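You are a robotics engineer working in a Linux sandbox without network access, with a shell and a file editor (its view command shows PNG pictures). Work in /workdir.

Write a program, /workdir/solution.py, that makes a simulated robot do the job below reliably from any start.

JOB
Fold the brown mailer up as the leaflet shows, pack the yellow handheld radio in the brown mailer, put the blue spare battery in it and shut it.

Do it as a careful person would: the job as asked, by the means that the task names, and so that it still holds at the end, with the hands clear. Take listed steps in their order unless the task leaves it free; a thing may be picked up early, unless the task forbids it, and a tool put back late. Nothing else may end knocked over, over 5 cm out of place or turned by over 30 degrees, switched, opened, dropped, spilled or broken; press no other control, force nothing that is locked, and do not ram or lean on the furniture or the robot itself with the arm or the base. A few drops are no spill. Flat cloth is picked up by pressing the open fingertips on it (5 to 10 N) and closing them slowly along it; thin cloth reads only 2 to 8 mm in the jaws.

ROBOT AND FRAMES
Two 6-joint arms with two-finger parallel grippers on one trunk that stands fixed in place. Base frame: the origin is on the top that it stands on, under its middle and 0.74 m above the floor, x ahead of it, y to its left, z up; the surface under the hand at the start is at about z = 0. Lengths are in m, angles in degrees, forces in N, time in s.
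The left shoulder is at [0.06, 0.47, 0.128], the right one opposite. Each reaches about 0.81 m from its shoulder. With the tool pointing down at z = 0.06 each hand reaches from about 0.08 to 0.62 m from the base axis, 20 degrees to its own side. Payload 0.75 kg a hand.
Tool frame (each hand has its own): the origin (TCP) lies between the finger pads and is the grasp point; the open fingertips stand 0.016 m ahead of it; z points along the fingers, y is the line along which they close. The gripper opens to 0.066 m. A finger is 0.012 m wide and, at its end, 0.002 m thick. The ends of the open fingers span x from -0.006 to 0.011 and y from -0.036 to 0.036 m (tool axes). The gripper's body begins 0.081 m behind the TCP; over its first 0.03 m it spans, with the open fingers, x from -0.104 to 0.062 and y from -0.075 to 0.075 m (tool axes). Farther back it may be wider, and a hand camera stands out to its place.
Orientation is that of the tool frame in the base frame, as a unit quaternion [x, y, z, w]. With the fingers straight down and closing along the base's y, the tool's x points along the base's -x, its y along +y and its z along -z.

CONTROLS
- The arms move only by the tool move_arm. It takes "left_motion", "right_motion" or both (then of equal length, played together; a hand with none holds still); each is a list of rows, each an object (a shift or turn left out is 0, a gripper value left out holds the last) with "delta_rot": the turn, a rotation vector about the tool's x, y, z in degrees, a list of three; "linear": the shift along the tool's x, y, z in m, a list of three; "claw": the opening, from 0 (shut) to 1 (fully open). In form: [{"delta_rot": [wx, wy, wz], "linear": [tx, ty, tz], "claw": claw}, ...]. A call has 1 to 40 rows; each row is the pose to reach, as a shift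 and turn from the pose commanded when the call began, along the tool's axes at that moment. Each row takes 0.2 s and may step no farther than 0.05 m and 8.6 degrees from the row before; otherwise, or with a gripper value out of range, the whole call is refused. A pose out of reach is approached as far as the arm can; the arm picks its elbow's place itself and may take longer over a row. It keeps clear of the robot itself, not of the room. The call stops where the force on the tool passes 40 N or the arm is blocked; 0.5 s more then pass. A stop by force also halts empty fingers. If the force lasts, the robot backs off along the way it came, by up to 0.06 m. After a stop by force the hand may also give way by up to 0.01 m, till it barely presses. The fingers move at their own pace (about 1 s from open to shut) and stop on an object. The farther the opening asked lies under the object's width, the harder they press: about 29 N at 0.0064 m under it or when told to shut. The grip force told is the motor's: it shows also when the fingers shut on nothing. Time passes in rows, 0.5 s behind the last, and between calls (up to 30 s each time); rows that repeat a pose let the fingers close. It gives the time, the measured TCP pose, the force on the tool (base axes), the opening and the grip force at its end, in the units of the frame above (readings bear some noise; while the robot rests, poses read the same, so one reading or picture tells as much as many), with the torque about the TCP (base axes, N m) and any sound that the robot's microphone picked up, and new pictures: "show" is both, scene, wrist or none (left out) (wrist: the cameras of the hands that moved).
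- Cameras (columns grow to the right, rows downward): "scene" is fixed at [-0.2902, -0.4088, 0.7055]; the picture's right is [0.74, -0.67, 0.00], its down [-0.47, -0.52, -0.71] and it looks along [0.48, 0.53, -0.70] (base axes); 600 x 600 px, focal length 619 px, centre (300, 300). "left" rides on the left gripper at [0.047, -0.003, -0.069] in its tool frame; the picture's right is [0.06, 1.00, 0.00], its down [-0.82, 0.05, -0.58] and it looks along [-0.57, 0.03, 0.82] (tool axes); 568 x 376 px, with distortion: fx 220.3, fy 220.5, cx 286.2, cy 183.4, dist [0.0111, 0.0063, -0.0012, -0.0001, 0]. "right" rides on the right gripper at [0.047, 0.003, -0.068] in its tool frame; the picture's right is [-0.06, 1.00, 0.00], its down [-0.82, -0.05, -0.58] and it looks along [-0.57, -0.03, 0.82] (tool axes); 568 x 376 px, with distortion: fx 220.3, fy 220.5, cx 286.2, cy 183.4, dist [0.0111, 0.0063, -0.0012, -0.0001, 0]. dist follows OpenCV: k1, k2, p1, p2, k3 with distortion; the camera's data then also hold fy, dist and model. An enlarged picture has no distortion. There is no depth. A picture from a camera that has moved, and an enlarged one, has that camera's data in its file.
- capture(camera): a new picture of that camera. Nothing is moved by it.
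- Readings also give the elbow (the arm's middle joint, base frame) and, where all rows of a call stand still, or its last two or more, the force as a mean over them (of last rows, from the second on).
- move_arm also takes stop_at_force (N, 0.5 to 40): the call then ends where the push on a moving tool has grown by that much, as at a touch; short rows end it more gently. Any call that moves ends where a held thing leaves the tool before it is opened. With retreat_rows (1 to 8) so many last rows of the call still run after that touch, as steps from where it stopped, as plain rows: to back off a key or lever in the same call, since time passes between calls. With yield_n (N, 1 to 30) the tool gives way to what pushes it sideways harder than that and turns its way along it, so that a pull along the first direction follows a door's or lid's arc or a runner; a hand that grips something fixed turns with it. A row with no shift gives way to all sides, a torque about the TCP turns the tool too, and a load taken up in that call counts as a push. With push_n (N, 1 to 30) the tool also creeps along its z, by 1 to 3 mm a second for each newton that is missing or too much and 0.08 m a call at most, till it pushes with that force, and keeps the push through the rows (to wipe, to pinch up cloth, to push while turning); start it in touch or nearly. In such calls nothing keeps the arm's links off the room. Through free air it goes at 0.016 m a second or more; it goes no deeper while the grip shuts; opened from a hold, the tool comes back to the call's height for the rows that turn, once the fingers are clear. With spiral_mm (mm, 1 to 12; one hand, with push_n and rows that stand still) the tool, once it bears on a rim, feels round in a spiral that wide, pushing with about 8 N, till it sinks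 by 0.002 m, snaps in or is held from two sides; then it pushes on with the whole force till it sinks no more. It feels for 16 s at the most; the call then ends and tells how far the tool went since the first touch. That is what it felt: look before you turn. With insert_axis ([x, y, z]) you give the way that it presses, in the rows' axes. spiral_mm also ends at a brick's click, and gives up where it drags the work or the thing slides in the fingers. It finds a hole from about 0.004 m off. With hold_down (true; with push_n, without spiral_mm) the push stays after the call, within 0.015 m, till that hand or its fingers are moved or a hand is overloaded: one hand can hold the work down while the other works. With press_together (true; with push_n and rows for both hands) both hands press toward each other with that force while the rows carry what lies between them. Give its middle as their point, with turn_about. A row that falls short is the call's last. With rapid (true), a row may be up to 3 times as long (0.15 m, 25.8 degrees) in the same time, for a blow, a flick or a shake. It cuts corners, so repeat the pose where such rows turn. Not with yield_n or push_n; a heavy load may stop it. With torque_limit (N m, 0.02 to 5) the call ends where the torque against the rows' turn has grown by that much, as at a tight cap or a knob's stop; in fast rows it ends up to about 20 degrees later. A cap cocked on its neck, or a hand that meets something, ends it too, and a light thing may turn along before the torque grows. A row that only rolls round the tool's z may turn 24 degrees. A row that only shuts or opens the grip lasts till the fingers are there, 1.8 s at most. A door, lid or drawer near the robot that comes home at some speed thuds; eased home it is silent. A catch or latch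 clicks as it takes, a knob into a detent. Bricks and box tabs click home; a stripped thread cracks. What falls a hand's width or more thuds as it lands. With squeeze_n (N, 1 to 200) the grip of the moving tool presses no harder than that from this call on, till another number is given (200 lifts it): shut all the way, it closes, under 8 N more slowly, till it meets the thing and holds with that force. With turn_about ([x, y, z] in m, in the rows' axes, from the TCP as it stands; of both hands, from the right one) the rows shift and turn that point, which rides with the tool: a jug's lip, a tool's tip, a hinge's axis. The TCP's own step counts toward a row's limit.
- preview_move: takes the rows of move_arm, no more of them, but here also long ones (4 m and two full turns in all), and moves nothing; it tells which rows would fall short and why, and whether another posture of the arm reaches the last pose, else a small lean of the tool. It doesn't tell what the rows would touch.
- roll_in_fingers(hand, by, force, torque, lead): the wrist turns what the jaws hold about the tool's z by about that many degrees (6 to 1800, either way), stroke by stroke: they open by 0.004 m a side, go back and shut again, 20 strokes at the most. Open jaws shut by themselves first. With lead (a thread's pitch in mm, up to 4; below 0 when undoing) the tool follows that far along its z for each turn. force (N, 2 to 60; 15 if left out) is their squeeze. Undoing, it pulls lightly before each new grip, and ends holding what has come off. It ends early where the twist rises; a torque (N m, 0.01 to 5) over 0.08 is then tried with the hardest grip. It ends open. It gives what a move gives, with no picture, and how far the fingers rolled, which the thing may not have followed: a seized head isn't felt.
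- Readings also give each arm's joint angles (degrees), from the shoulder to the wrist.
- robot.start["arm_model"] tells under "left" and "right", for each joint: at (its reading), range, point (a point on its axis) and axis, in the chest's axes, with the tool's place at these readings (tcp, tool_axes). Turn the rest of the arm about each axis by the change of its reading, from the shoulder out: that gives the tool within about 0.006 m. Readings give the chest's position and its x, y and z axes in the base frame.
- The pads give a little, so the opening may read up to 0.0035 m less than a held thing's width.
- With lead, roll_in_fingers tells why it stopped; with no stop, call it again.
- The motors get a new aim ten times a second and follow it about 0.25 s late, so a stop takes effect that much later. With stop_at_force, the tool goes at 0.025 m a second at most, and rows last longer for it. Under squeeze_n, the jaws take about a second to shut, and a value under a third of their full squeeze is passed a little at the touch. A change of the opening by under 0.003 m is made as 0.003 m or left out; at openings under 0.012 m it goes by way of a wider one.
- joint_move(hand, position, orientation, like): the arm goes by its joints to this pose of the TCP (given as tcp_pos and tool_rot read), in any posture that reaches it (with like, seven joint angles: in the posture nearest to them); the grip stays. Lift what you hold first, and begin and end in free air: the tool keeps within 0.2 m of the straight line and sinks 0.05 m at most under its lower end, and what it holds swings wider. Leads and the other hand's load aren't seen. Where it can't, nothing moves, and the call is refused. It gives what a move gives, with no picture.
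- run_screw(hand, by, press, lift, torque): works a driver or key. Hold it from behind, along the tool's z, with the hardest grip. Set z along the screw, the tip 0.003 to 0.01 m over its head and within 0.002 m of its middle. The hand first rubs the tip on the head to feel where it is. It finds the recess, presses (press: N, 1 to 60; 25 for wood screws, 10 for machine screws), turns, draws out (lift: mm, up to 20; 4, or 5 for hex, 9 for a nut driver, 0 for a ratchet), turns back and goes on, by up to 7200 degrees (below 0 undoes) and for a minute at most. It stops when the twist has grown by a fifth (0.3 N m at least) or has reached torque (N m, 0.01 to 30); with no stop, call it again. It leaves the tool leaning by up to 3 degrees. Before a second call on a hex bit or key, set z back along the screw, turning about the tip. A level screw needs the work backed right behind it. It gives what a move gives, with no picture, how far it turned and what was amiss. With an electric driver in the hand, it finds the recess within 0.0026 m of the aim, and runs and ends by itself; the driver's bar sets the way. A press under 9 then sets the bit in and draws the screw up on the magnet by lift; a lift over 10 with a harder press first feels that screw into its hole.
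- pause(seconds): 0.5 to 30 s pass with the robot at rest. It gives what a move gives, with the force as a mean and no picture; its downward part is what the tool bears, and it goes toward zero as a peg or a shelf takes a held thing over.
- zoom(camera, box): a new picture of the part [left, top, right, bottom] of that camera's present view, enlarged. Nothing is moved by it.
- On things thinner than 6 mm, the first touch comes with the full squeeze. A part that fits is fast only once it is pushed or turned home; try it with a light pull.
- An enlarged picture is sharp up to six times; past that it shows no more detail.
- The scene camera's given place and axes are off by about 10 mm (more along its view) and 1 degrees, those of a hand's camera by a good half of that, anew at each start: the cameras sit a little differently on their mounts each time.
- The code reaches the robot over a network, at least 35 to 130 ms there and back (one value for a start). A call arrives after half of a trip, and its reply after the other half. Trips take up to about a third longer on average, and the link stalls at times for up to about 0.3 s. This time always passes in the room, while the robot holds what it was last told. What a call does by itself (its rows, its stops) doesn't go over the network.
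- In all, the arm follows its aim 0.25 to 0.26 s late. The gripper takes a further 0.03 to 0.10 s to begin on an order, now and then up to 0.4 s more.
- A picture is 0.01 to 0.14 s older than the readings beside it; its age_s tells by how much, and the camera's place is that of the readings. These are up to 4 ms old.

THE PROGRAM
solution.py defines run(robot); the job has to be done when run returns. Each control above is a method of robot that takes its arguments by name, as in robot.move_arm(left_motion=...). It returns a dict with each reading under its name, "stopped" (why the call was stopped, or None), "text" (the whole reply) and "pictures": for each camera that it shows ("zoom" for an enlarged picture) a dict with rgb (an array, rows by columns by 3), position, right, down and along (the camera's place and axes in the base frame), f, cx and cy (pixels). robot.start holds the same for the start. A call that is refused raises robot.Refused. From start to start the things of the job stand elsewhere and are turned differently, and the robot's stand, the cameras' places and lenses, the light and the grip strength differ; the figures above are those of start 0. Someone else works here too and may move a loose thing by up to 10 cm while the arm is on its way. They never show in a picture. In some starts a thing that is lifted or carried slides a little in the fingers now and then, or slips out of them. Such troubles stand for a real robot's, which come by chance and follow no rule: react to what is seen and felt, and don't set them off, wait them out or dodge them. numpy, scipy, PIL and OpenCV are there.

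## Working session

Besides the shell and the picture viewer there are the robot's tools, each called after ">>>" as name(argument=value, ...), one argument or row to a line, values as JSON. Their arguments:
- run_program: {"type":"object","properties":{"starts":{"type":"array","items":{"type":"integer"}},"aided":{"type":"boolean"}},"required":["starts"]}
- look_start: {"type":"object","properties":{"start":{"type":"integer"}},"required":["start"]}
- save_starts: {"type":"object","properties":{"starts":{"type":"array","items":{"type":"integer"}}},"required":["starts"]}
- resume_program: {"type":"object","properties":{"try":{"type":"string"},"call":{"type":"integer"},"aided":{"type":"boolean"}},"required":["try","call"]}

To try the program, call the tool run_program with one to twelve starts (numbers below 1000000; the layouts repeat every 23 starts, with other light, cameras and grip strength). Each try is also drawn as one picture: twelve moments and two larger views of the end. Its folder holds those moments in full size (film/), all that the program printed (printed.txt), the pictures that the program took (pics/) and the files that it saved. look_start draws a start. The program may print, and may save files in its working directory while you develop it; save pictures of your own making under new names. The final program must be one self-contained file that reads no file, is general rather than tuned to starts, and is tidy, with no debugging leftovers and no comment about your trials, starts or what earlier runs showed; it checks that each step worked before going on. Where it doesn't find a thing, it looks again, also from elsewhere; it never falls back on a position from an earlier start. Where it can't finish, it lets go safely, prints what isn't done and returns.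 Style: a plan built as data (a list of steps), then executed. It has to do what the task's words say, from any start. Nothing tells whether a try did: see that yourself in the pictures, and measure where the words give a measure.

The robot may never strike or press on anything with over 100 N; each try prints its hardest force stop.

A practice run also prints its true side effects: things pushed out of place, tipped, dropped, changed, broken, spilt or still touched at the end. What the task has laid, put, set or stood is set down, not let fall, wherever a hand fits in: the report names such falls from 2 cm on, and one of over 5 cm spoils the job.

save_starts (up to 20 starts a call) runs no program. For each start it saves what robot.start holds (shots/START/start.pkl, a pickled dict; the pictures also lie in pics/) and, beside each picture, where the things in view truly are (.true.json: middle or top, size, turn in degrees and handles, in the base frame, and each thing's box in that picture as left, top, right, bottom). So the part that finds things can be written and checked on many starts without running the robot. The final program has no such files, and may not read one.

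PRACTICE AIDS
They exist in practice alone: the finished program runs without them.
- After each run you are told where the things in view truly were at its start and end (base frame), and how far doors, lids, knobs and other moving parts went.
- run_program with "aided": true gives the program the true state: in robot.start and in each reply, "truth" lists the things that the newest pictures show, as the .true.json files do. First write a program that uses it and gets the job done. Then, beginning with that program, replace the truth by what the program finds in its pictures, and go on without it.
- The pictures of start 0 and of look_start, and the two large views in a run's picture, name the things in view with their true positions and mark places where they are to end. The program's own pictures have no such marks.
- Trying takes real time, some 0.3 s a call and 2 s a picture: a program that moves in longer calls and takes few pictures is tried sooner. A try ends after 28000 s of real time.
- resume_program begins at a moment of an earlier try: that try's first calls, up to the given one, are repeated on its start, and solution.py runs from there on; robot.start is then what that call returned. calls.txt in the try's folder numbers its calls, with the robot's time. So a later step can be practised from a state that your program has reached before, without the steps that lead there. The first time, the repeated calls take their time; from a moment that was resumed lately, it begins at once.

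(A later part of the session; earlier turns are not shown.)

```bash
cd /workdir && cat src/60_shut.py src/70_pack.py src/80_plan.py; ls dev; cat dev/build.py dev/devtools.py
```

```text
# ---------------------------------------------------------------- the lid

class Closer(Folder):
    """The moves that fold the lid's flaps and shut it."""

    TUCK_GRIPS = {"left": (35, 20), "right": (54, 38)}

    def lid_spot(self, rise, along, v=0.0, tuck=0.0, radius=0.0, off=0.0):
        """A point along the lid and, at this fold of the tuck flap, along the flap and off its outer face."""
        way = lambda angle: vec(cos(angle), 0, sin(angle))
        hinge = Hinge(HALF_U, v, 0).at(self.mailer["back"], WALL)
        return hinge + along * way(rise) + radius * way(rise + tuck) + off * way(rise + tuck - 90)

    def note_lid(self, rise, tuck):
        self.mailer["lid"], self.mailer["tuck"] = rise - self.mailer["back"], tuck

    def pinch_tuck(self, hand, rise, tuck=0.0, weight=0.0, grip=None):
        """The fingers on both faces of the tuck flap, reaching in over its corner and pushing toward the lid's hinge."""
        side, (v, slant) = SIDE[hand], grip or self.TUCK_GRIPS[hand]
        force = -weight * vec(cos(rise), 0, sin(rise))
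        return self.tip(self.lid_spot(rise, LID, side * v, tuck, 22), 180, rise + tuck - 90, -side * slant, -side, 0, 0, force)

    def stand_lid(self, hand, place):
        """Hold the lid upright by its tuck flap with this hand, and free the other."""
        mailer, other = self.mailer, OTHER[hand]
        if self.arms[hand].held == "tuck":
            return
        if hand == "left":
            self.stand_lid("right", place)
        else:
            self.bring("left", place, 30)
            self.retire("right")
        self.take(hand, "tuck", lambda: self.pinch_tuck(hand, mailer.rise, mailer["tuck"]), 0.7)
        paths = {hand: [self.pinch_tuck(hand, rise) for rise in np.linspace(mailer.rise, 88, 4)] + [self.pinch_tuck(hand, 88, 0, 8)]}
        if self.arms[other].held == "tuck":
            paths[other] = [self.pinch_tuck(other, 88)]
        self.note_lid(88, 0)
        self.rig.move(paths, rest=1)
        self.release(other)

    def fold_wing(self, hand, place):
        """Sweep the wing on this hand's side in."""
        side, name, mailer = SIDE[hand], f"{hand} wing", self.mailer

        def finger(angle, force=0.0, spare=0):
            inward = vec(-sin(mailer.rise), 0, cos(mailer.rise))
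            way, normal = side * cos(angle) * EY + sin(angle) * inward, side * sin(angle) * EY - cos(angle) * inward
            off, tilt = np.interp(angle, (0, 45, 90, 160), (12, 12, 7, 6)), np.interp(angle, (0, 90, 150), (-8, 0, 16))
            spot = self.lid_spot(mailer.rise, 58, side * WING_V) + 41 * way + (off + spare) * normal
            return self.tip(spot, 180, tilt, -side * 30, -side, force=-force * normal)

        self.stand_lid(OTHER[hand], place)
        first = finger(0, spare=12)
        self.rig.swing({hand: [finger(60, spare=40).back(50), first.back(60)]})
        mailer[name] = 160
        self.rig.move({hand: [first] + [finger(angle, 2) for angle in np.linspace(8, 160, 8)]}, speed=80, rest=1)
        self.rig.call("pause", seconds=3)
        mailer[name] = 92
        self.rig.move({hand: [finger(angle) for angle in (135, 110, 75)] + [finger(75).back(60)]}, speed=120, rest=1)

    def fold_tuck(self, place):
        """Lay the lid back while the pinched tuck flap stays upright."""
        rig, middle = self.rig, (14, 13)
        self.stand_lid("left", place)
        self.hold_front("right", 15, 14)
        first, second = self.pinch_tuck("left", 88), self.pinch_tuck("left", 70, grip=middle)
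        self.note_lid(70, 0)
        rig.move({"left": [first, first.but(claw=0.2), second.but(claw=0.2), second]}, rest=2)
        for steps in (((52, 25), (35, 55), (24, 85), (20, 108)), ((30, 85), (42, 58))):
            self.note_lid(*steps[-1])
            rig.move({"left": [self.pinch_tuck("left", *step, grip=middle) for step in steps]}, rest=3)
        self.release("left")
        self.note_lid(57, 44)
        self.retire("left")

    def set_box(self, place):
        """Turn the box so that the right hand is before it and the left hand behind it."""
        self.hold_front("right", 15, 14)
        self.rig.swing({"left": [self.aside("left")]})
        self.slide("right", place)
        self.retire(*HANDS)

    def push_tuck(self, rise, tuck, tilt, claw, force=0.0, way=None, spare=0.0):
        """The front finger on the outer face of the tuck flap, pushing square to it or in the given direction."""
        way = rise + tuck + 90 if way is None else way
        spot = self.lid_spot(rise, LID, 0, tuck, 34, 2.5 + spare)
        return self.tip(spot, 180, tilt, 0, -1, claw, 1, force * vec(cos(way), 0, sin(way)))

    def tip_lid(self):
        """Bring the lid forward over the box by bearing down on its tuck flap with the left hand."""
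        mailer, rig = self.mailer, self.rig
        rise, tuck = mailer.rise, mailer["tuck"]
        first = self.push_tuck(rise, tuck, -18, 0, spare=12)
        rig.swing({"left": [first.back(50).but(20 * EZ), first.back(35)], "right": [self.aside("right")]})
        steps = [(rise, tuck, -18, 0, 1)] + [step for step in (
            (62, 56, -18, 0, 2), (75, 64, -15, 0, 3), (95, 70, -15, 0, 3.5), (115, 70, -15, 0, 3.5), (132, 66, -15, 0, 3.5))
            if step[0] > rise]
        self.note_lid(132, 66)
        rig.move({"left": [first] + [self.push_tuck(*step) for step in steps]}, speed=80, rest=1)
        self.note_lid(97, 55)
        last = self.push_tuck(95, 40, -25, 0)
        rig.move({"left": [self.push_tuck(115, 55, -15, 0), last, last.but(mailer.R @ vec(50, 0, 30))]}, speed=150)
        self.retire(*HANDS)

    def shut_lid(self):
        """With the left hand behind the box, curl the tuck flap in with one finger and press the lid home with the other."""
        mailer, rig = self.mailer, self.rig
        rise, tuck, behind = mailer.rise, mailer["tuck"], mailer.R @ EX
        stop = self.tip((HALF_U + 3, 0, 48), 180, -38)
        first = self.push_tuck(rise, tuck, 10, 0.68, spare=10)
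        rig.swing({"left": [stop.but(20 * behind).back(110), stop.but(20 * behind).back(20)]})
        rig.swing({"right": [first.back(60).but(mailer.R @ vec(-60, 0, 0)), first.back(25)]})
        rig.move({"left": [stop.but(8 * behind), stop], "right": [first]}, speed=60, rest=1)
        steps = [(rise, tuck, 10, 1)] + [(max(rise, least), *rest) for least, *rest in (
            (116, 64, 14, 3), (127, 82, 18, 5), (132, 100, 22, 7), (138, 116, 24, 8), (147, 118, 24, 8), (156, 112, 24, 8))]
        ways = [self.push_tuck(rise, tuck, tilt, 0.68, force, rise + 175) for rise, tuck, tilt, force in steps]
        self.note_lid(156, 112)
        rig.move({"right": ways, "left": [stop.but(force=-0.6 * max(0, way.force @ behind) * behind) for way in ways]},
                 speed=50, rest=1)
        ways = [self.tip(self.lid_spot(rise, 62, off=2), 180, tilt, 0, -1, 1, -1, -weight * EZ)
                for rise, tilt, weight in ((159, 18, 5), (170, 8, 8), (180, 0, 10), (180, 0, 16))]
        self.note_lid(180, 90)
        rig.move({"right": ways, "left": [stop]}, speed=50, rest=3)
        self.leave(HANDS, 60)
        self.retire(*HANDS)


# ---------------------------------------------------------------- packing

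class Packer(Closer):
    """The moves that lay things in the box with the right hand, each on the one before."""

    LOOKOUTS = ((150, -240), (250, -200), (120, -130), (60, -300), (260, -340))

    def __init__(self, robot):
        super().__init__(robot)
        self.stack = {}                 # the things in the box and their places, from the floor up
        self.source = None              # the way point at which the load was picked up
        self.stilt = 0.0                # how far the fingertips are above the load's underside
        self.ahead = 1                  # 1 if the load's head points the way of the camera, else -1

    def astride(self, place, z, claw=None, weight=0.0):
        """The fingertips at this height on both sides of a thing, the camera at its end away from the left arm."""
        camera = place[2] % 180 - 180
        return Way(vec(*place[:2], z + TIP), axes(-EZ, heading(camera - 90)), claw, -weight * EZ)

    def over_box(self, u, v, z, claw=None, weight=0.0):
        return self.astride(np.r_[self.mailer.at(u, v, 0)[:2], self.mailer.place[2] - 90], z, claw, weight)

    def level(self):
        return CARD + sum(item.size[2] for item in self.stack)

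    def sight(self, item, way, reach):
        """The place of a thing and the height that it lies on, as seen from a way point, or None."""
        self.rig.swing({"right": [way]}, rest=2)
        view = self.view("right")
        place = item.find(view, BOARD, way.p, reach)
        if place is None:
            return None
        floor = 0.0 if item.on_table(view, place) else BOARD
        place = item.find(view, floor, place, 15)
        return None if place is None else (place, floor)

    def seek(self, item):
        """Look for a thing from one place after another, then close in on it till it lies still under the hand."""
        for spot in self.LOOKOUTS:
            seen = self.sight(item, self.astride((*spot, -90), 230, 1), 190)
            for height in (120, 55, 55, 55):
                if seen is None:
                    break
                before, floor = seen
                seen = self.sight(item, self.astride(before, floor + height, 1), 120)
                if seen and height < 100 and np.hypot(*(seen[0] - before)[:2]) < 8:
                    return seen
        raise Failed(f"the {item.name} is nowhere to be seen")

    def pick(self, item):
        rig, arm = self.rig, self.arms["right"]
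        place, floor = self.seek(item)
        z = floor + item.size[2] - 12
        rig.move({"right": [self.astride(place, z + 22, 1)]}, rest=1)
        rig.settle(["right"])
        rig.move({"right": [self.astride(place, z, 1), self.astride(place, z, 0.5)]}, speed=50, rest=3)
        self.pinched("right", item.name, item.size[1])
        self.source, self.stilt = arm.goal, arm.point(arm.goal.at)[2] - floor
        self.ahead = np.sign(heading(place[2]) @ arm.goal.R[:, 0])
        rig.move({"right": [self.astride(place, 85 + self.stilt)]}, speed=150)

    def set_down(self, way, weight=3):
        """Lower the load on to what is under it and open the fingers just enough."""
        rig, arm = self.rig, self.arms["right"]
        rig.move({"right": [way.but(8 * EZ), way.but(force=-weight * EZ)]}, speed=50, rest=2)
        if arm.miss()[2] > 10:
            raise Failed(f"the {arm.held} has met something on its way down")
        opened = way.but(claw=(arm.width + 6) / OPENING)
        arm.hold()
        rig.move({"right": [opened, opened, opened.but(40 * EZ)]})

    def pack(self, item):
        rig, mailer = self.rig, self.mailer
        rig.swing({"left": [self.aside("left")]})
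        if not self.arms["right"].held:
            self.pick(item)
        v = self.ahead * item.head / 2
        for place in self.stack.values():
            v = mailer.local(vec(*place[:2], 0))[1]
        rig.move({"right": [self.over_box(u, v, self.stilt + z) for u, z in ((-110, 85), (-8, 85), (0, 72))]}, speed=150, rest=1)
        rig.settle(["right"])
        self.set_down(self.over_box(0, v, self.level() + self.stilt))

    def packed(self, item):
        """Whether a thing is seen lying in the box, clear of where the lid's flaps go in."""
        mailer, rig = self.mailer, self.rig
        if self.arms["right"].held:
            return False
        rig.move({"right": [self.over_box(-15, 0, 115, 1)]}, speed=150, rest=2)
        place = item.find(self.view("right"), self.level(), mailer.place, 70)
        rig.move({"right": [self.over_box(-110, 0, 130)]}, speed=200)
        if place is None:
            return False
        length, width = item.size[:2] / 2
        corners = item.laid(place, 0, np.array([(a, b) for a in (-length, length + item.head) for b in (-width, width)]))
        if any(abs(u) > HALF_U - 8 or abs(v) > WING_V - 2 for u, v, _ in map(mailer.local, corners)):
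            return False
        self.stack[item] = place
        return True

    def finish(self):
        """Put back what is still held and bring both hands clear."""
        self.withdraw()
        if self.arms["right"].held:
            self.rig.swing({"right": [self.source.but(60 * EZ)]})
            self.set_down(self.source)
        self.rig.swing({hand: [self.aside(hand)] for hand in HANDS}, rest=1)


# ---------------------------------------------------------------- the plan

# Where the mailer is slid for each stage, so that both hands reach their parts of it: x, y and turn of its floor.
FOR_FRONT, FOR_BACK = vec(155, 145, -42), vec(165, 180, -15)
FOR_FIRST_EAR, FOR_EARS = vec(215, 138, 0), vec(220, 128, -15)
FOR_RIGHT_SIDE, FOR_LEFT_SIDE = vec(220, 138, -10), vec(225, 15, 12)
FOR_FLAPS, FOR_PACKING = vec(185, 0, 0), vec(200, 5, 70)

# Each step names a method of Packer with its arguments, and another that tells whether it has worked.
Step = namedtuple("Step", "name action check")
PLAN = [
    Step("find the blank", ("calibrate",), ("calibrated",)),
    Step("lay the blank ready", ("drag", FOR_FRONT), ("placed", FOR_FRONT)),
    Step("raise the front wall", ("raise_front",), ("folded", {"front": 74})),
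    Step("lift the lid", ("lift_lid", FOR_FRONT), ("lid_lifted",)),
    Step("raise the back wall", ("raise_back", FOR_BACK), ("folded", {"back": 60})),
    Step("fold the right front ear in", ("fold_front_ear", "right", FOR_FIRST_EAR), ("folded", {"right front ear": 74})),
    Step("fold the right back ear in", ("fold_back_ear", "right", FOR_EARS), ("folded", {"right back ear": 74})),
    Step("fold the left front ear in", ("fold_front_ear", "left", FOR_EARS), ("folded", {"left front ear": 74})),
    Step("fold the left back ear in", ("fold_back_ear", "left", FOR_EARS), ("folded", {"left back ear": 74})),
    Step("lift the right side", ("lift_side", "right", FOR_RIGHT_SIDE), ("folded", {"right outer": 20, "right spine": -20})),
    Step("roll the right side over and lock it", ("lock_side", "right"), ("locked", "right")),
    Step("lift the left side", ("lift_side", "left", FOR_LEFT_SIDE), ("folded", {"left outer": 20, "left spine": -20})),
    Step("roll the left side over and lock it", ("lock_side", "left"), ("locked", "left")),
    Step("fold the left wing in", ("fold_wing", "left", FOR_FLAPS), ("folded", {"left wing": 78})),
    Step("fold the right wing in", ("fold_wing", "right", FOR_FLAPS), ("folded", {"right wing": 78})),
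    Step("fold the tuck flap", ("fold_tuck", FOR_FLAPS), ("folded", {"tuck": 28})),
    Step("turn the box for packing", ("set_box", FOR_PACKING), ("placed", FOR_PACKING)),
    Step("pack the radio", ("pack", RADIO), ("packed", RADIO)),
    Step("put the spare battery in", ("pack", BATTERY), ("packed", BATTERY)),
    Step("bring the lid over", ("tip_lid",), ("folded", {"lid": -5, "tuck": 0})),
    Step("shut the mailer", ("shut_lid",), ("folded", {"lid": 84, "tuck": 0})),
]
ATTEMPTS = 4


def carry_out(packer, step):
    """Try a step till its check holds. After a failure the hands are got clear and the mailer is looked at afresh."""
    do = lambda method, *arguments: getattr(packer, method)(*arguments)
    for attempt in range(ATTEMPTS):
        try:
            if attempt:
                packer.recover()
                if do(*step.check):
                    return True
            do(*step.action)
            if do(*step.check):
                return True
            raise Failed("it is not seen to have worked")
        except Failed as failure:
            print(f"Trouble with the step '{step.name}': {failure}.")
    return False


def run(robot):
    packer, left = Packer(robot), list(PLAN)
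    while left and carry_out(packer, left[0]):
        left.pop(0)
    try:
        packer.finish()
    except Failed as failure:
        print(f"The hands could not be brought clear: {failure}.")
    print("Not done: " + "; ".join(step.name for step in left) + "." if left else "The mailer is folded, packed and shut.")
a1.py
a2.py
a3.py
a4.py
build.py
devtools.py
dry.py
e1.py
e10.py
e11.py
e12.py
e13.py
e14.py
e15.py
e16.py
e17.py
e2.py
e20.py
e21.py
e22.py
e23.py
e24.py
e25.py
e26.py
e27.py
e28.py
e3.py
e30.py
e31.py
e4.py
e5.py
e6.py
e7.py
e8.py
e9.py
jfit.py
jfit2.py
kin.py
lib0.py
log.sh
mk.sh
montage.py
plot.py
probe.py
reach.py
rect.py
sum.sh
t_find.py
tile.py
top.py
veval.py
vis0.py
#!/usr/bin/env python3
"""build.py [final] [exp.py] [checkpoint.pkl] [stop=N]"""
import sys,glob,base64,zlib,pickle
src=''.join(open(f).read() for f in sorted(glob.glob('/workdir/src/[0-8]*.py')))
A=sys.argv[1:]
if 'final' not in A:
    src+=open('/workdir/dev/devtools.py').read()+'\nSTATE=None\n'
    for a in A:
        if a.endswith('.pkl'):
            raw=open(a,'rb').read(); print('resume: try',a.split('/')[-2],'call',pickle.loads(raw)[0])
            src+='\nSTATE=%r\n'%base64.b64encode(zlib.compress(raw)).decode()
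        if a.startswith('stop='): src+='\nSTOP=%s\n'%a[5:]
        if a.endswith('.py'): src+=open(a).read()
compile(src,'solution.py','exec')
open('/workdir/solution.py','w').write(src)

# ---- development only
import pickle, base64, zlib, time, builtins, inspect, sys
np.set_printoptions(precision=0,suppress=True,linewidth=250)
_LOG=[None]; DRY=False
def log(*a):
    if DRY or 'NOLOG' in globals(): return builtins.print(*a)
    if _LOG[0] is None: _LOG[0]=open('log.txt','a',buffering=1)
    builtins.print(*a,file=_LOG[0])
def print(*a):
    log('##',*a)
    if not DRY: builtins.print(*a)
class Dev:
    n=0; t=0; T={}; cell=None; pics=0; looks=[]; joints=[]; last={}; reply=None
_call=Rig.call
def _devcall(self,control,**a):
    r=_call(self,control,**a); Dev.n+=1; Dev.t=r.get('time_s',Dev.t)
    if 'left_tcp_pos' in r: Dev.reply=r
    if control=='capture': Dev.pics+=1
    if control in('move_arm','joint_move') and not DRY:
        for h,x in self.arms.items():
            if h+'_motion' in a or a.get('hand')==h:
                Dev.joints.append(dict(n=Dev.n,h=h,who=who(('move','swing','<module>','<lambda>','w','play','call','command')),control=control,rapid=a.get('rapid'),aim=x.aim.copy(),q=x.q.copy(),goal=x.goal_q.copy(),sag=x.sag(x.q),lean=x.lean.copy(),trim=x.trim.copy(),
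                    force=x.goal.force.copy(),held=x.held,F=r[h+'_contact_force'],T=r[h+'_ft_torque'],rows=a.get(h+'_motion',[])[-3:]))
    for t in r.get('truth',[]) or []:
        t['n']=Dev.n; Dev.T[t['name'].replace('brown mailer ','')]=t
    extra=[l[:150] for l in r['text'].split('\n') if l and not l.startswith(('time_s','left_','right_','chest','left joints','right joints','stops so far'))]
    if extra and control in('move_arm','joint_move'): log('   !!',Dev.n,extra)
    return r
Rig.call=_devcall
def short(k): return k.replace('left ','L').replace('right ','R').replace(' wall','').replace(' flap','').replace('lid wing','wing').replace('back ear','be').replace('front ear','fe').replace('wall ','').replace('spine','top')
def truth(every=False):
    o=[]
    for k,t in sorted(Dev.T.items()):
        if 'now' in t: v=round(t['now']); s=f"{short(k)}={v}"; ch=abs(v-Dev.last.get(k,0))>=2
        elif k in('brown mailer','yellow handheld radio','blue spare battery'):
            v=np.array([*(1e3*np.array(t['centre'])),t['yaw']+90*(k[1]=='r'),t['tilt']]).round(); s=k.split()[-1][:3]+str(v.astype(int).tolist()).replace(' ',''); ch=np.abs(v-Dev.last.get(k,v+9)).max()>=2
        else: continue
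        if ch or (every and np.any(v)): o.append(s); Dev.last[k]=v
    return ' '.join(o)
def who(skip=('move','swing','<module>','<lambda>','w','carry_out','look','folded','_look')):
    f=sys._getframe(2); o=[]
    while f and len(o)<2:
        if f.f_code.co_name not in skip: o.append(f.f_code.co_name)
        f=f.f_back
    return '<'.join(o).replace('<run','')
def state(hs):
    c=Dev.cell; o=''
    for h in hs:
        a=c.arms[h]; F=c.mailer.R.T@np.array(Dev.reply[h+'_contact_force']); i=lambda v:','.join(str(int(round(x))) for x in v)
        o+=f" {h[0]}[{i(c.mailer.local(a.point(a.goal.at)))}]e[{i(c.mailer.R.T@a.miss())}]F[{i(F)}]w{a.width:.0f}"
    return o
def logged(name):
    g=getattr(Rig,name)
    def w(self,paths,*a,**k):
        try: return g(self,paths,*a,**k)
        finally:
            if not DRY and Dev.reply: log(f"{Dev.n} {who()}{'~'*(name=='swing')}{state(paths)} > {truth()}")
    setattr(Rig,name,w)
logged('move'); logged('swing')
_view=Cell.view; VIEWS=[]
def view(self,camera):
    v=_view(self,camera); VIEWS.append((Dev.n,camera,v.lens,v.camera())); return v
Cell.view=view
_fit=fit; _E=[]
def fit(*a,**k): _E[:]=_fit(*a,**k); return list(_E)
_search=Outline.search; _S=['']
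def search(self,panels):
    b=self.best; r=_search(self,panels); _S[0]=f" OUTLINE+{self.best-b:.0f}" if r else ''; _S.append(panels); del _S[1:-1]; return r
Outline.search=search
_lk=Cell.look
def _look(self,*panels):
    m=self.mailer; was=m.place.copy(),m.folds.copy(); VIEWS.clear(); _lk(self,*panels); P=_S[-1]
    log(f"{Dev.n} LOOK {who()} {was[0]}->{m.place}",' '.join(f"{short(n)}={m[n]:.0f}" for n in P),'/'.join(f"{e.agreeing().sum()}:{e.expected}" for e in _E)+_S[0],'>',truth())
    Dev.looks.append(dict(n=Dev.n,who=who(),views=list(VIEWS),was=was,now=(m.place.copy(),m.folds.copy()),panels=P,fast=set(self.fast),truth={k:dict(t) for k,t in Dev.T.items()}))
Cell.look=_look
_find=Item.find
def find(self,view,floor,middle,reach):
    r=_find(self,view,floor,middle,reach); log(f"{Dev.n} FIND {self.name} {floor} {r} {self.score:.2f} > {truth()}")
    Dev.looks.append(dict(n=Dev.n,who='find',views=VIEWS[-1:],args=(self.name,floor,np.array(middle),reach),now=r,truth={k:dict(t) for k,t in Dev.T.items()})); return r
Item.find=find
def flat(o):
    if isinstance(o,Item): return '@item:'+o.name
    if type(o).__module__==Rig.__module__: return ('@obj',type(o).__name__,flat(o.__dict__))
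    if isinstance(o,dict): return {flat(k):flat(v) for k,v in o.items()}
    if isinstance(o,list): return [flat(v) for v in o]
    return o
def unflat(o):
    if isinstance(o,str) and o.startswith('@item:'): return globals()[o[6:].upper()]
    if isinstance(o,tuple) and len(o)==3 and isinstance(o[0],str) and o[0]=='@obj':
        x=object.__new__(globals()[o[1]]); x.__dict__.update(unflat(o[2])); return x
    if isinstance(o,dict): return {unflat(k):unflat(v) for k,v in o.items()}
    if isinstance(o,list): return [unflat(v) for v in o]
    return o
def checkpoint(index,obj):
    rig=obj.rig; rb=rig.robot; rig.robot=None
    open(f'ck_{index}.pkl','wb').write(pickle.dumps((Dev.n,flat(obj),index))); rig.robot=rb
_co=carry_out
def carry_out(c,step):
    i=[s.name for s in PLAN].index(step.name)
    if not DRY: checkpoint(i,c)
    log(f"== {i} {step.name} call {Dev.n} t {Dev.t:.0f} > {truth(True) if i in(5,9,13,17) else ''}")
    if i>=STOP: return False
    r=_co(c,step)
    if i==0: log('calib',c.mailer.place,'/'.join(f"{e.agreeing().sum()}:{e.expected}" for e in _E),*[a.zero.round(1).tolist() for a in c.arms.values()])
    return r
def restore(robot):
    n,o,*i=pickle.loads(zlib.decompress(base64.b64decode(STATE))); o=unflat(o); o.rig.robot=robot; o.arms=o.rig.arms; Dev.n=n; Dev.cell=o
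    return o,(i or [0])[0]
_P=Packer; STOP=99
def run(robot):
    if STATE: c,i=restore(robot)
    else: c,i=_P(robot),0
    Dev.cell=c; left=PLAN[i:]
    try:
        while left and carry_out(c,left[0]): left.pop(0)
        if not DRY: log('== end call',Dev.n,'t',Dev.t,truth(True))
        if STOP==99: c.finish()
        print('LEFT',len(left))
    finally:
        if not DRY: pickle.dump(Dev.looks,open('looks.pkl','wb')); pickle.dump(Dev.joints,open('joints.pkl','wb'))
```

```bash
cd /workdir && for s in 3 7 9; do echo "--- $s"; head -60 runs/053_start$s/log.txt | cut -c1-220 | grep -v calibrate | head -34; done; ls runs | tail -12
```

```text
--- 3
== 0 find the blank call 0 t 0 > 
calib [156. 152.  20.] 467:517/320:410/294:381/213:270/160:232/250:367/219:345/301:390/272:407/204:276/125:231/284:388/232:359 [-1.6, -0.6, 0.5, 4.4, 0.1, -0.9] [0.5, -0.0, -0.1, -1.1, 0.1, -2.1]
== 1 lay the blank ready call 29 t 54 > 
30 approach<drag~ l[84,100,19]e[-1,-1,3]F[0,-1,2]w0 r[86,-105,20]e[2,-1,6]F[-4,-4,0]w0 > 
33 drag l[84,101,4]e[-1,1,1]F[-2,2,20]w0 r[87,-100,8]e[2,0,5]F[-7,-10,14]w0 > 
   !! 34 ['stopped in row 4 (left hand): the force on the tool passed its limit at 40 N (the readings are from after the stop); the commanded pose is now the mea']
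34 drag l[-32,130,5]e[-117,30,1]F[5,0,1]w0 r[129,14,11]e[44,114,8]F[1,-6,0]w0 > mai[158,149,2,12,0]
## Trouble with the step 'lay the blank ready': a move was stopped: stopped in row 4 (left hand): the force on the tool passed its limit at 40 N (the readings are from after the stop); the commanded pose is now the measu
37 withdraw<recover l[-34,131,73]e[-1,-1,-2]F[0,-1,-2]w23 > mai[162,151,2,11,0]
38 withdraw<recover r[146,-7,73]e[-1,-1,-2]F[-2,5,-2]w23 > 
39 withdraw<recover~ l[-33,134,220]e[-1,2,-4]F[0,0,-2]w23 > 
40 withdraw<recover~ r[194,-125,223]e[0,2,-1]F[-1,1,-2]w23 > 
41 recover~ l[-69,70,237]e[0,1,1]F[3,1,3]w66 r[84,-103,232]e[-1,-1,-3]F[-2,6,2]w66 > 
44 LOOK recover [155. 145. -42.]->[152. 152. -44.] front=5 back=41 lid=-56 30:375/17:378/25:519 OUTLINE+15110 > 
45 retire<recover~ l[-62,147,170]e[0,-1,0]F[0,-1,2]w66 r[146,-69,169]e[0,-2,-1]F[1,-3,0]w66 > 
48 LOOK placed [152. 152. -44.]->[158. 181. -70.] front=-1 back=59 lid=-100 15:397/32:421/56:560 OUTLINE+35701 > 
49 approach<drag~ l[82,99,16]e[-3,-1,1]F[1,0,2]w0 r[86,-101,16]e[-3,1,1]F[3,-2,2]w0 > 
   !! 50 ["right hand out of reach, approached as far as the arm can: row 1 (row 1: the arm would meet the robot's body; short by 0.005 m and 1.0 degrees)"]
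   !! 53 ["right hand out of reach, approached as far as the arm can: row 3 (row 3: the arm would meet the robot's body; short by 0.012 m and 1.0 degrees)"]
53 drag l[86,100,5]e[1,0,2]F[-1,-1,15]w0 r[84,-96,9]e[-1,4,6]F[1,1,3]w0 > 
## Trouble with the step 'lay the blank ready': joint_move was refused: it found no way there; nothing moved.
56 withdraw<recover l[82,100,74]e[-1,-1,-2]F[0,-1,-2]w23 > mai[159,152,2,11,0]
57 withdraw<recover r[109,-107,70]e[0,-1,-3]F[-5,2,0]w23 > 
58 withdraw<recover~ l[82,102,221]e[-1,1,-3]F[-1,1,-3]w23 > 
59 withdraw<recover~ r[193,-144,224]e[-1,0,0]F[2,0,-2]w23 > 
60 recover~ l[-91,30,236]e[2,2,1]F[3,0,3]w66 r[157,-65,233]e[1,-2,-2]F[-3,2,1]w66 > 
63 LOOK recover [158. 181. -70.]->[203. 195. -97.] front=9 back=7 lid=-14 46:355/23:376/52:519 OUTLINE+36934 > 
64 retire<recover~ l[-149,-10,169]e[1,1,-1]F[2,0,2]w66 r[149,23,171]e[1,-3,1]F[7,-1,-1]w66 > 
67 LOOK placed [203. 195. -97.]->[202. 198. -98.] front=7 back=-1 lid=-10 50:515/39:404/61:517 OUTLINE+1560 > 
68 approach<drag~ l[85,100,19]e[1,0,3]F[0,0,2]w0 r[87,-98,16]e[-3,1,1]F[5,1,1]w0 > 
71 drag l[85,100,6]e[0,0,2]F[-2,0,14]w0 r[87,-101,8]e[2,-1,5]F[7,0,11]w0 > 
72 drag l[88,92,5]e[3,-8,2]F[6,-5,8]w0 r[75,-104,8]e[-10,-4,5]F[-6,6,7]w0 > mai[156,111,2,46,0]
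73 leave<drag l[77,106,69]e[-2,-1,-5]F[0,-1,-2]w0 r[109,-114,63]e[-4,-2,-5]F[-3,4,-1]w0 > 
74 retire<drag~ l[-66,144,172]e[1,-2,2]F[4,-1,1]w66 r[143,-62,173]e[-5,1,3]F[2,-5,-2]w66 > 
--- 7
--- 9
== 0 find the blank call 0 t 0 > 
   !! 27 ["right hand out of reach, approached as far as the arm can: row 8 (row 8: the arm would meet the robot's body; short by 0.008 m and 2.0 degrees)"]
## Trouble with the step 'find the blank': joint_move was refused: it found no way there; nothing moved.
30 withdraw<recover l[189,242,275]e[0,1,-1]F[-3,0,-2]w66 > 
31 withdraw<recover r[-11,-136,134]e[1,1,-1]F[-1,4,0]w66 > 
32 withdraw<recover~ l[189,243,225]e[0,1,1]F[3,-1,2]w66 > 
33 withdraw<recover~ r[-16,-190,223]e[-1,0,-1]F[-1,-5,-3]w66 > 
34 recover~ l[62,95,234]e[1,-2,-1]F[1,-3,2]w66 r[64,-126,236]e[1,2,1]F[-1,2,1]w66 > 
37 LOOK recover [ 83. 140.  -0.]->[ 82. 141.  -0.] front=4 back=-2 lid=2 214:313/289:313/131:516 > 
38 retire<recover~ l[128,150,169]e[1,-1,-1]F[0,-2,2]w66 r[127,-149,172]e[-2,1,2]F[0,1,2]w66 > 
   !! 65 ["right hand out of reach, approached as far as the arm can: row 8 (row 8: the arm would meet the robot's body; short by 0.009 m and 2.0 degrees)"]
## Trouble with the step 'find the blank': joint_move was refused: it found no way there; nothing moved.
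68 withdraw<recover l[190,243,274]e[1,1,-2]F[-3,1,-4]w66 > 
69 withdraw<recover r[-10,-138,130]e[1,1,-2]F[0,5,-1]w66 > 
70 withdraw<recover~ l[190,243,227]e[1,1,3]F[3,-1,1]w66 > 
71 withdraw<recover~ r[-16,-189,224]e[-1,1,0]F[-1,-5,-2]w66 > 
72 recover~ l[60,97,236]e[-1,-1,1]F[3,-3,2]w66 r[62,-127,231]e[1,0,-4]F[1,6,3]w66 > 
75 LOOK recover [ 83. 140.  -0.]->[ 82. 139.   0.] front=-1 back=-0 lid=-1 185:313/256:312/147:516 > 
76 retire<recover~ l[128,149,169]e[0,-1,-1]F[-1,-1,2]w66 r[129,-150,171]e[1,0,1]F[0,1,3]w66 > 
   !! 103 ["right hand out of reach, approached as far as the arm can: row 8 (row 8: the arm would meet the robot's body; short by 0.009 m and 2.0 degrees)"]
## Trouble with the step 'find the blank': joint_move was refused: it found no way there; nothing moved.
052_start0
052_start18
052_start21
052_start3
053_start0
053_start11
053_start18
053_start2
053_start21
053_start3
053_start8
053_start9head: cannot open 'runs/053_start7/log.txt' for reading: No such file or directory
```

```bash
cd /workdir && cat dev/dry.py dev/veval.py dev/sum.sh; cat dev/jfit2.py
```

```text
"""dry.py [-v]: run solution.py kinematically from its STATE; prints joint ranges and clearances per move"""
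import sys,pickle
from scipy.spatial import cKDTree
exec(open('/workdir/solution.py').read())
def box(lo,hi,s=8):
    g=np.stack(np.meshgrid(*[np.linspace(a,b,max(2,int((b-a)/s)+1)) for a,b in zip(lo,hi)]),-1).reshape(-1,3)
    return g[((g==np.array(lo))|(g==np.array(hi))).any(1)]
PARTS={'rail':box((-22,-75,-111),(22,75,-81)),'mount':box((-104,-25,-125),(0,25,-81)),'cam':box((25,-25,-111),(65,25,-62)),'wrist':box((-35,-35,-225),(35,35,-111),12)}
def cloud(arm,q,claw):
    p,R,pts,_=arm.chain(q+arm.zero); F=[]
    for d in range(18,98,6):
        w=min(28,6+d*.34); t=min(27,2+d*.36)
        for s in(1,-1): F+=[(x,s*(33*claw+y),16-d) for x in np.linspace(-w,w,7) for y in(0,t)]
    C={k:v@R.T+p for k,v in {**PARTS,'finger':np.array(F)}.items()}
    C['arm']=np.array([pts[2]+(pts[4]-pts[2])*k+o for k in np.linspace(0,1,12) for o in np.vstack([np.eye(3),-np.eye(3)])*30])
    return C
G=np.stack(np.meshgrid(np.arange(-120,283,4.),np.arange(-228,229,4.)),-1).reshape(-1,2)
PP=[(lambda g:np.c_[g,np.full(len(g),1.5)])(G[inside(G,p[3])]) for p in PANELS.values()]
OWN=np.concatenate([[i]*len(p) for i,p in enumerate(PP)])
class Mock:
    def __getattr__(s,k):
        def f(**a):
            if k=='pause': Dev.t+=a['seconds']
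            return {'text':'','stopped':None}
        return f
VERB='-v' in sys.argv; last={}
def play(self,aims,**o):
    import inspect
    who=[f.function for f in inspect.stack()[1:7] if f.function not in('move','swing','<module>','<lambda>','w','carry_out')][:2]
    m=Dev.cell.mailer; n=len(next(iter(aims.values()))); best={}; now=np.r_[m.place,m.folds]; was=last.get('m',now); last['m']=now
    Q={h:np.array(LOG[h][-n:] if len(LOG[h])>=n else LOG[h]+LOG[h][-1:]*(n-len(LOG[h]))) if LOG[h] else None for h in aims}
    for i in range(n):
        t=Mailer(); x=was+(now-was)*(i+1)/n if not o.get('rapid') else now; t.place,t.folds=x[:3],x[3:]
        tree=cKDTree(np.vstack([p@R.T+s for p,R,s in zip(PP,*t.frames())]))
        C={h:cloud(a,Q[h][i] if Q.get(h) is not None else a.goal_q,aims[h][i][1] if h in aims else a.goal.claw) for h,a in self.arms.items()}
        A={h:np.vstack(list(c.values())) for h,c in C.items()}
        d={'hands':cKDTree(A['left']).query(A['right'],distance_upper_bound=99)[0].min()}
        for h,c in C.items():
            d[h[0]+'.post']=np.hypot(A[h][:,0]+.08*A[h][:,2],A[h][:,1]).min()-25; d[h[0]+'.table']=min(v[:,2].min() for k,v in c.items() if k!='finger'); d[h[0]+'.leaflet']=np.where(A[h][:,1]>-190,.85*(np.interp(A[h][:,1],(-135,0,100,300),(392,433,434,402))-A[h][:,0]+.66*A[h][:,2]),99).min()
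            d[h[0]+'.base']=np.where(A[h][:,2]<150,np.hypot(A[h][:,0]-60,np.abs(A[h][:,1])-470)-60,99).min()
            for k,v in c.items():
                dd,ii=tree.query(v,distance_upper_bound=12)
                for j in np.flatnonzero(dd<(4 if k=='finger' else 9)):
                    if k=='finger' and NAMES[OWN[ii[j]]]=='front' and (aims[h][i][1] if h in aims else self.arms[h].goal.claw)<.05: continue
                    if k=='finger' and self.arms[h].held and (NAMES[OWN[ii[j]]]==self.arms[h].held or self.arms[h].held=='floor'): continue
                    key=f"{h[0]}.{k}/{short(NAMES[OWN[ii[j]]])}"; d[key]=min(d.get(key,99),dd[j]-1.5)
        for k,v in d.items(): best[k]=min(best.get(k,99),v)
    bad={k:round(v) for k,v in best.items() if v<15}
    for h in aims:
        a=self.arms[h]; R=np.array([a.aim]+[r[0] for r in aims[h]]); P=[a.chain(q)[:2] for q in R]; k=3 if o.get('rapid') else 1
        if max(np.linalg.norm(b[0]-c[0]) for b,c in zip(P,P[1:]))>48*k or max(np.linalg.norm(turn_of(b[1].T@c[1])) for b,c in zip(P,P[1:]))>8.4*k: pass
        if R[:,4].min()<20: bad[h[0]+'.wristangle']=round(R[:,4].min())
        if R[:,2].min()<25 or R[:,2].max()>160: bad[h[0]+'.elbow']=(round(R[:,2].min()),round(R[:,2].max()))
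        if np.abs(R[:,5]).max()>165: bad[h[0]+'.rotate']=round(np.abs(R[:,5]).max())
        if np.abs(np.diff(R,axis=0)).max()>16: bad[h[0]+'.jstep']=round(np.abs(np.diff(R,axis=0)).max())
        a.aim=R[-1]; a.q=a.goal_q.copy(); a.width=66*a.goal.claw
    for h in LOG: LOG[h].clear()
    Dev.t+=.2*n+.6
    if VERB or bad: print(f'  {Dev.t:.0f}s',*who,n,str(bad).replace("'",""),*([f"{h[0]}{self.arms[h].q.round().astype(int)}" for h in aims] if VERB else []))
LOG={h:[] for h in HANDS}; _af=Arm.aim_for
def af(self,way,q): LOG[self.name].append(q); return _af(self,way,q)
Arm.aim_for=af; _res=restore
def restore(r):
    c,i=_res(r)
    if 'fast' not in c.__dict__:
        c.__class__=Packer; c.fast=set(); c.stack={}; i=1
        for a in c.arms.values(): a.hold()
    return c,i
def _dfind(s,view,floor,middle,reach):
    s.score=1
    if reach==70: return np.r_[Dev.cell.mailer.at(0,16,0)[:2],-20]
    return vec(136,-223,-86) if s is RADIO else vec(60,-221,-90)
Item.find=_dfind; Item.on_table=lambda *a:False; Rig.settle=lambda *a,**k:None
def _pin(self,hand,thing,thickness=CARD): self.arms[hand].hold(thing,1); self.arms[hand].width=thickness
def _dlook(self,*p):
    if not self.arms['left'].held and not self.arms['right'].held and not self.fast and self.mailer['front']>83: self.mailer['front']=82
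Cell.pinched=_pin; Packer.lid_lifted=lambda s:True; Rig.play=play; Cell.view=lambda *a,**k:None; Cell.look=_dlook; DRY=True
run(Mock()); print('time',round(Dev.t))
"""veval.py [-all] [-p=dx,dy,dt] runs... : replay the looks of runs with the present sources; lists the bad ones"""
import sys,glob,pickle,time,os
exec(''.join(open(f).read() for f in sorted(glob.glob('/workdir/src/[0-8]*.py'))))
np.set_printoptions(precision=0,suppress=True,linewidth=200)
TN={'front':'front wall','back':'back wall','lid':'lid','tuck':'tuck flap'}
for h in HANDS: TN.update({f'{h} front ear':f'{h} front ear',f'{h} back ear':f'{h} back ear',f'{h} wing':f'{h} lid wing',f'{h} outer':f'{h} outer wall',f'{h} spine':f'{h} wall top',f'{h} inner':f'{h} inner wall'})
_P={}
def picfile(d,n):
    if d not in _P:
        C=[int(l.split()[0]) for l in open(d+'/calls.txt') if 'capture' in l]; F=sorted(glob.glob(d+'/pics/*.png'),key=lambda f:int(f.split('/')[-1].split('_')[0]))
        _P[d]=dict(zip(C[::-1],F[::-1]))
    return _P[d][n]
def mkview(d,n,cam,lens,pose):
    f=picfile(d,n); assert f.endswith(cam+'.png'),(f,cam)
    rgb=cv2.imread(f)[...,::-1]
    p,R=pose
    return View(dict(rgb=rgb,position=p/1e3,right=R[:,0],down=R[:,1],along=R[:,2],**lens),None,np.zeros(6))
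class A: held=None
def replay(d,L,shift=0):
    c=object.__new__(Packer); c.mailer=m=Mailer(); m.place[:],m.folds[:]=L['was']; m.place+=shift; c.fast=set(L['fast'])
    V={cam:mkview(d,n,cam,lens,pose) for n,cam,lens,pose in L['views']}
    c.arms={h:A() for h in HANDS}
    for h in HANDS:
        if h not in V: c.arms[h].held=L.get('held',{}).get(h,'x')
    c.view=lambda k:V[k]; c.V=V; c.err=None
    try: c.look(*L['panels'])
    except Failed as e: c.err=e
    return c
def one(job):
    d,shift=job; out=[]; LL=[L for L in pickle.load(open(d+'/looks.pkl','rb')) if L['who']!='find']; offs=[]
    for L in LL:
        t=time.time(); c=replay(d,L,shift); m=c.mailer; T=L['truth']; b=T['brown mailer']
        off=m.place-vec(1e3*b['centre'][0],1e3*b['centre'][1],b['yaw']+90); off[2]=(off[2]+180)%360-180
        fe={n:m[n]-T[TN[n]]['now'] for n in NAMES[1:] if TN[n] in T and (n in L['panels'] or abs(m[n]-T[TN[n]]['now'])>14)}
        E=[Edges(v,m,3) for v in c.V.values()]
        out.append((d,L['n'],L['who'],off,fe,[(e.agreeing().sum(),e.expected) for e in E],c.err,time.time()-t))
    return out
if __name__=='__main__':
    from multiprocessing import Pool
    shift=next((vec(*map(float,a[3:].split(','))) for a in sys.argv if a.startswith('-p=')),0)
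    D=[d for p in sys.argv[1:] if p[0]!='-' for d in sorted(glob.glob(f'/workdir/runs/{p}*')) if os.path.exists(d+'/looks.pkl')]
    n=bad=0; tt=0
    for out in Pool(2).map(one,[(d,shift) for d in D],1):
        if not out: continue
        o0=np.median([o[3] for o in out[:5]],0)
        for d,k,who,off,fe,q,err,t in out:
            e=off-o0; big={short:round(v) for short,v in fe.items() if abs(v)>(22 if 'spine' in short or 'inner' in short else 9)}; isbad=np.hypot(*e[:2])>8 or abs(e[2])>3 or big or err
            n+=1; bad+=bool(isbad); tt+=t
            if isbad or '-all' in sys.argv: print(d[14:],k,who[:22],e,big,'/'.join(f'{a}:{b}' for a,b in q),err or '')
    print(bad,'bad of',n,'mean time',round(tt/n,2))
#!/bin/bash
for d in /workdir/runs/$1_start*; do echo "--- ${d##*/}"; grep -h '^##\|^== end\|^calib' $d/log.txt | cut -c1-${2:-260} | uniq -c | sed 's/^ *1 //'; grep -A12 Traceback $d/printed.txt | tail -4; done
import pickle,glob,sys,numpy as np
np.set_printoptions(precision=2,suppress=True,linewidth=200)
J=[j for p in sys.argv[1:] for d in sorted(glob.glob('runs/%s_start*'%p)) for j in pickle.load(open(d+'/joints.pkl','rb'))]
R0=[j for j in J if not j['held'] and not j['force'].any() and j['control']=='move_arm' and any(k in j['who'] for k in('calibrate','retire','approach','leave','recover','withdraw','settle','take','release')) and np.abs(j['q']-j['aim']).max()<2.2]
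for name,sel in (('left',lambda j:j['h']=='left'),('right',lambda j:j['h']=='right'),('both',lambda j:1),('rapid',lambda j:j['rapid']),('slow',lambda j:not j['rapid']),('rested',lambda j:len(j['rows'])>1 and j['rows'][-1]==j['rows'][-2])):
    R=[j for j in R0 if sel(j)]
    e=np.array([j['q']-j['aim'] for j in R]); L=np.array([j['lean'] for j in R]); S=np.array([j['sag'] for j in R])
    print(name,len(R),'mean|sag|',np.abs(S).mean(0))
    for k in range(6):
        A=np.c_[-L[:,k],-L[:,k]*np.abs(S[:,k]),S[:,k],np.ones(len(L))] if k in(1,2,4) else np.c_[-L[:,k],np.ones(len(L))]
        x=np.linalg.lstsq(A,e[:,k],rcond=None)[0]; print('  ',k,x,round((e[:,k]-A@x).std(),2),end='')
    print()
```

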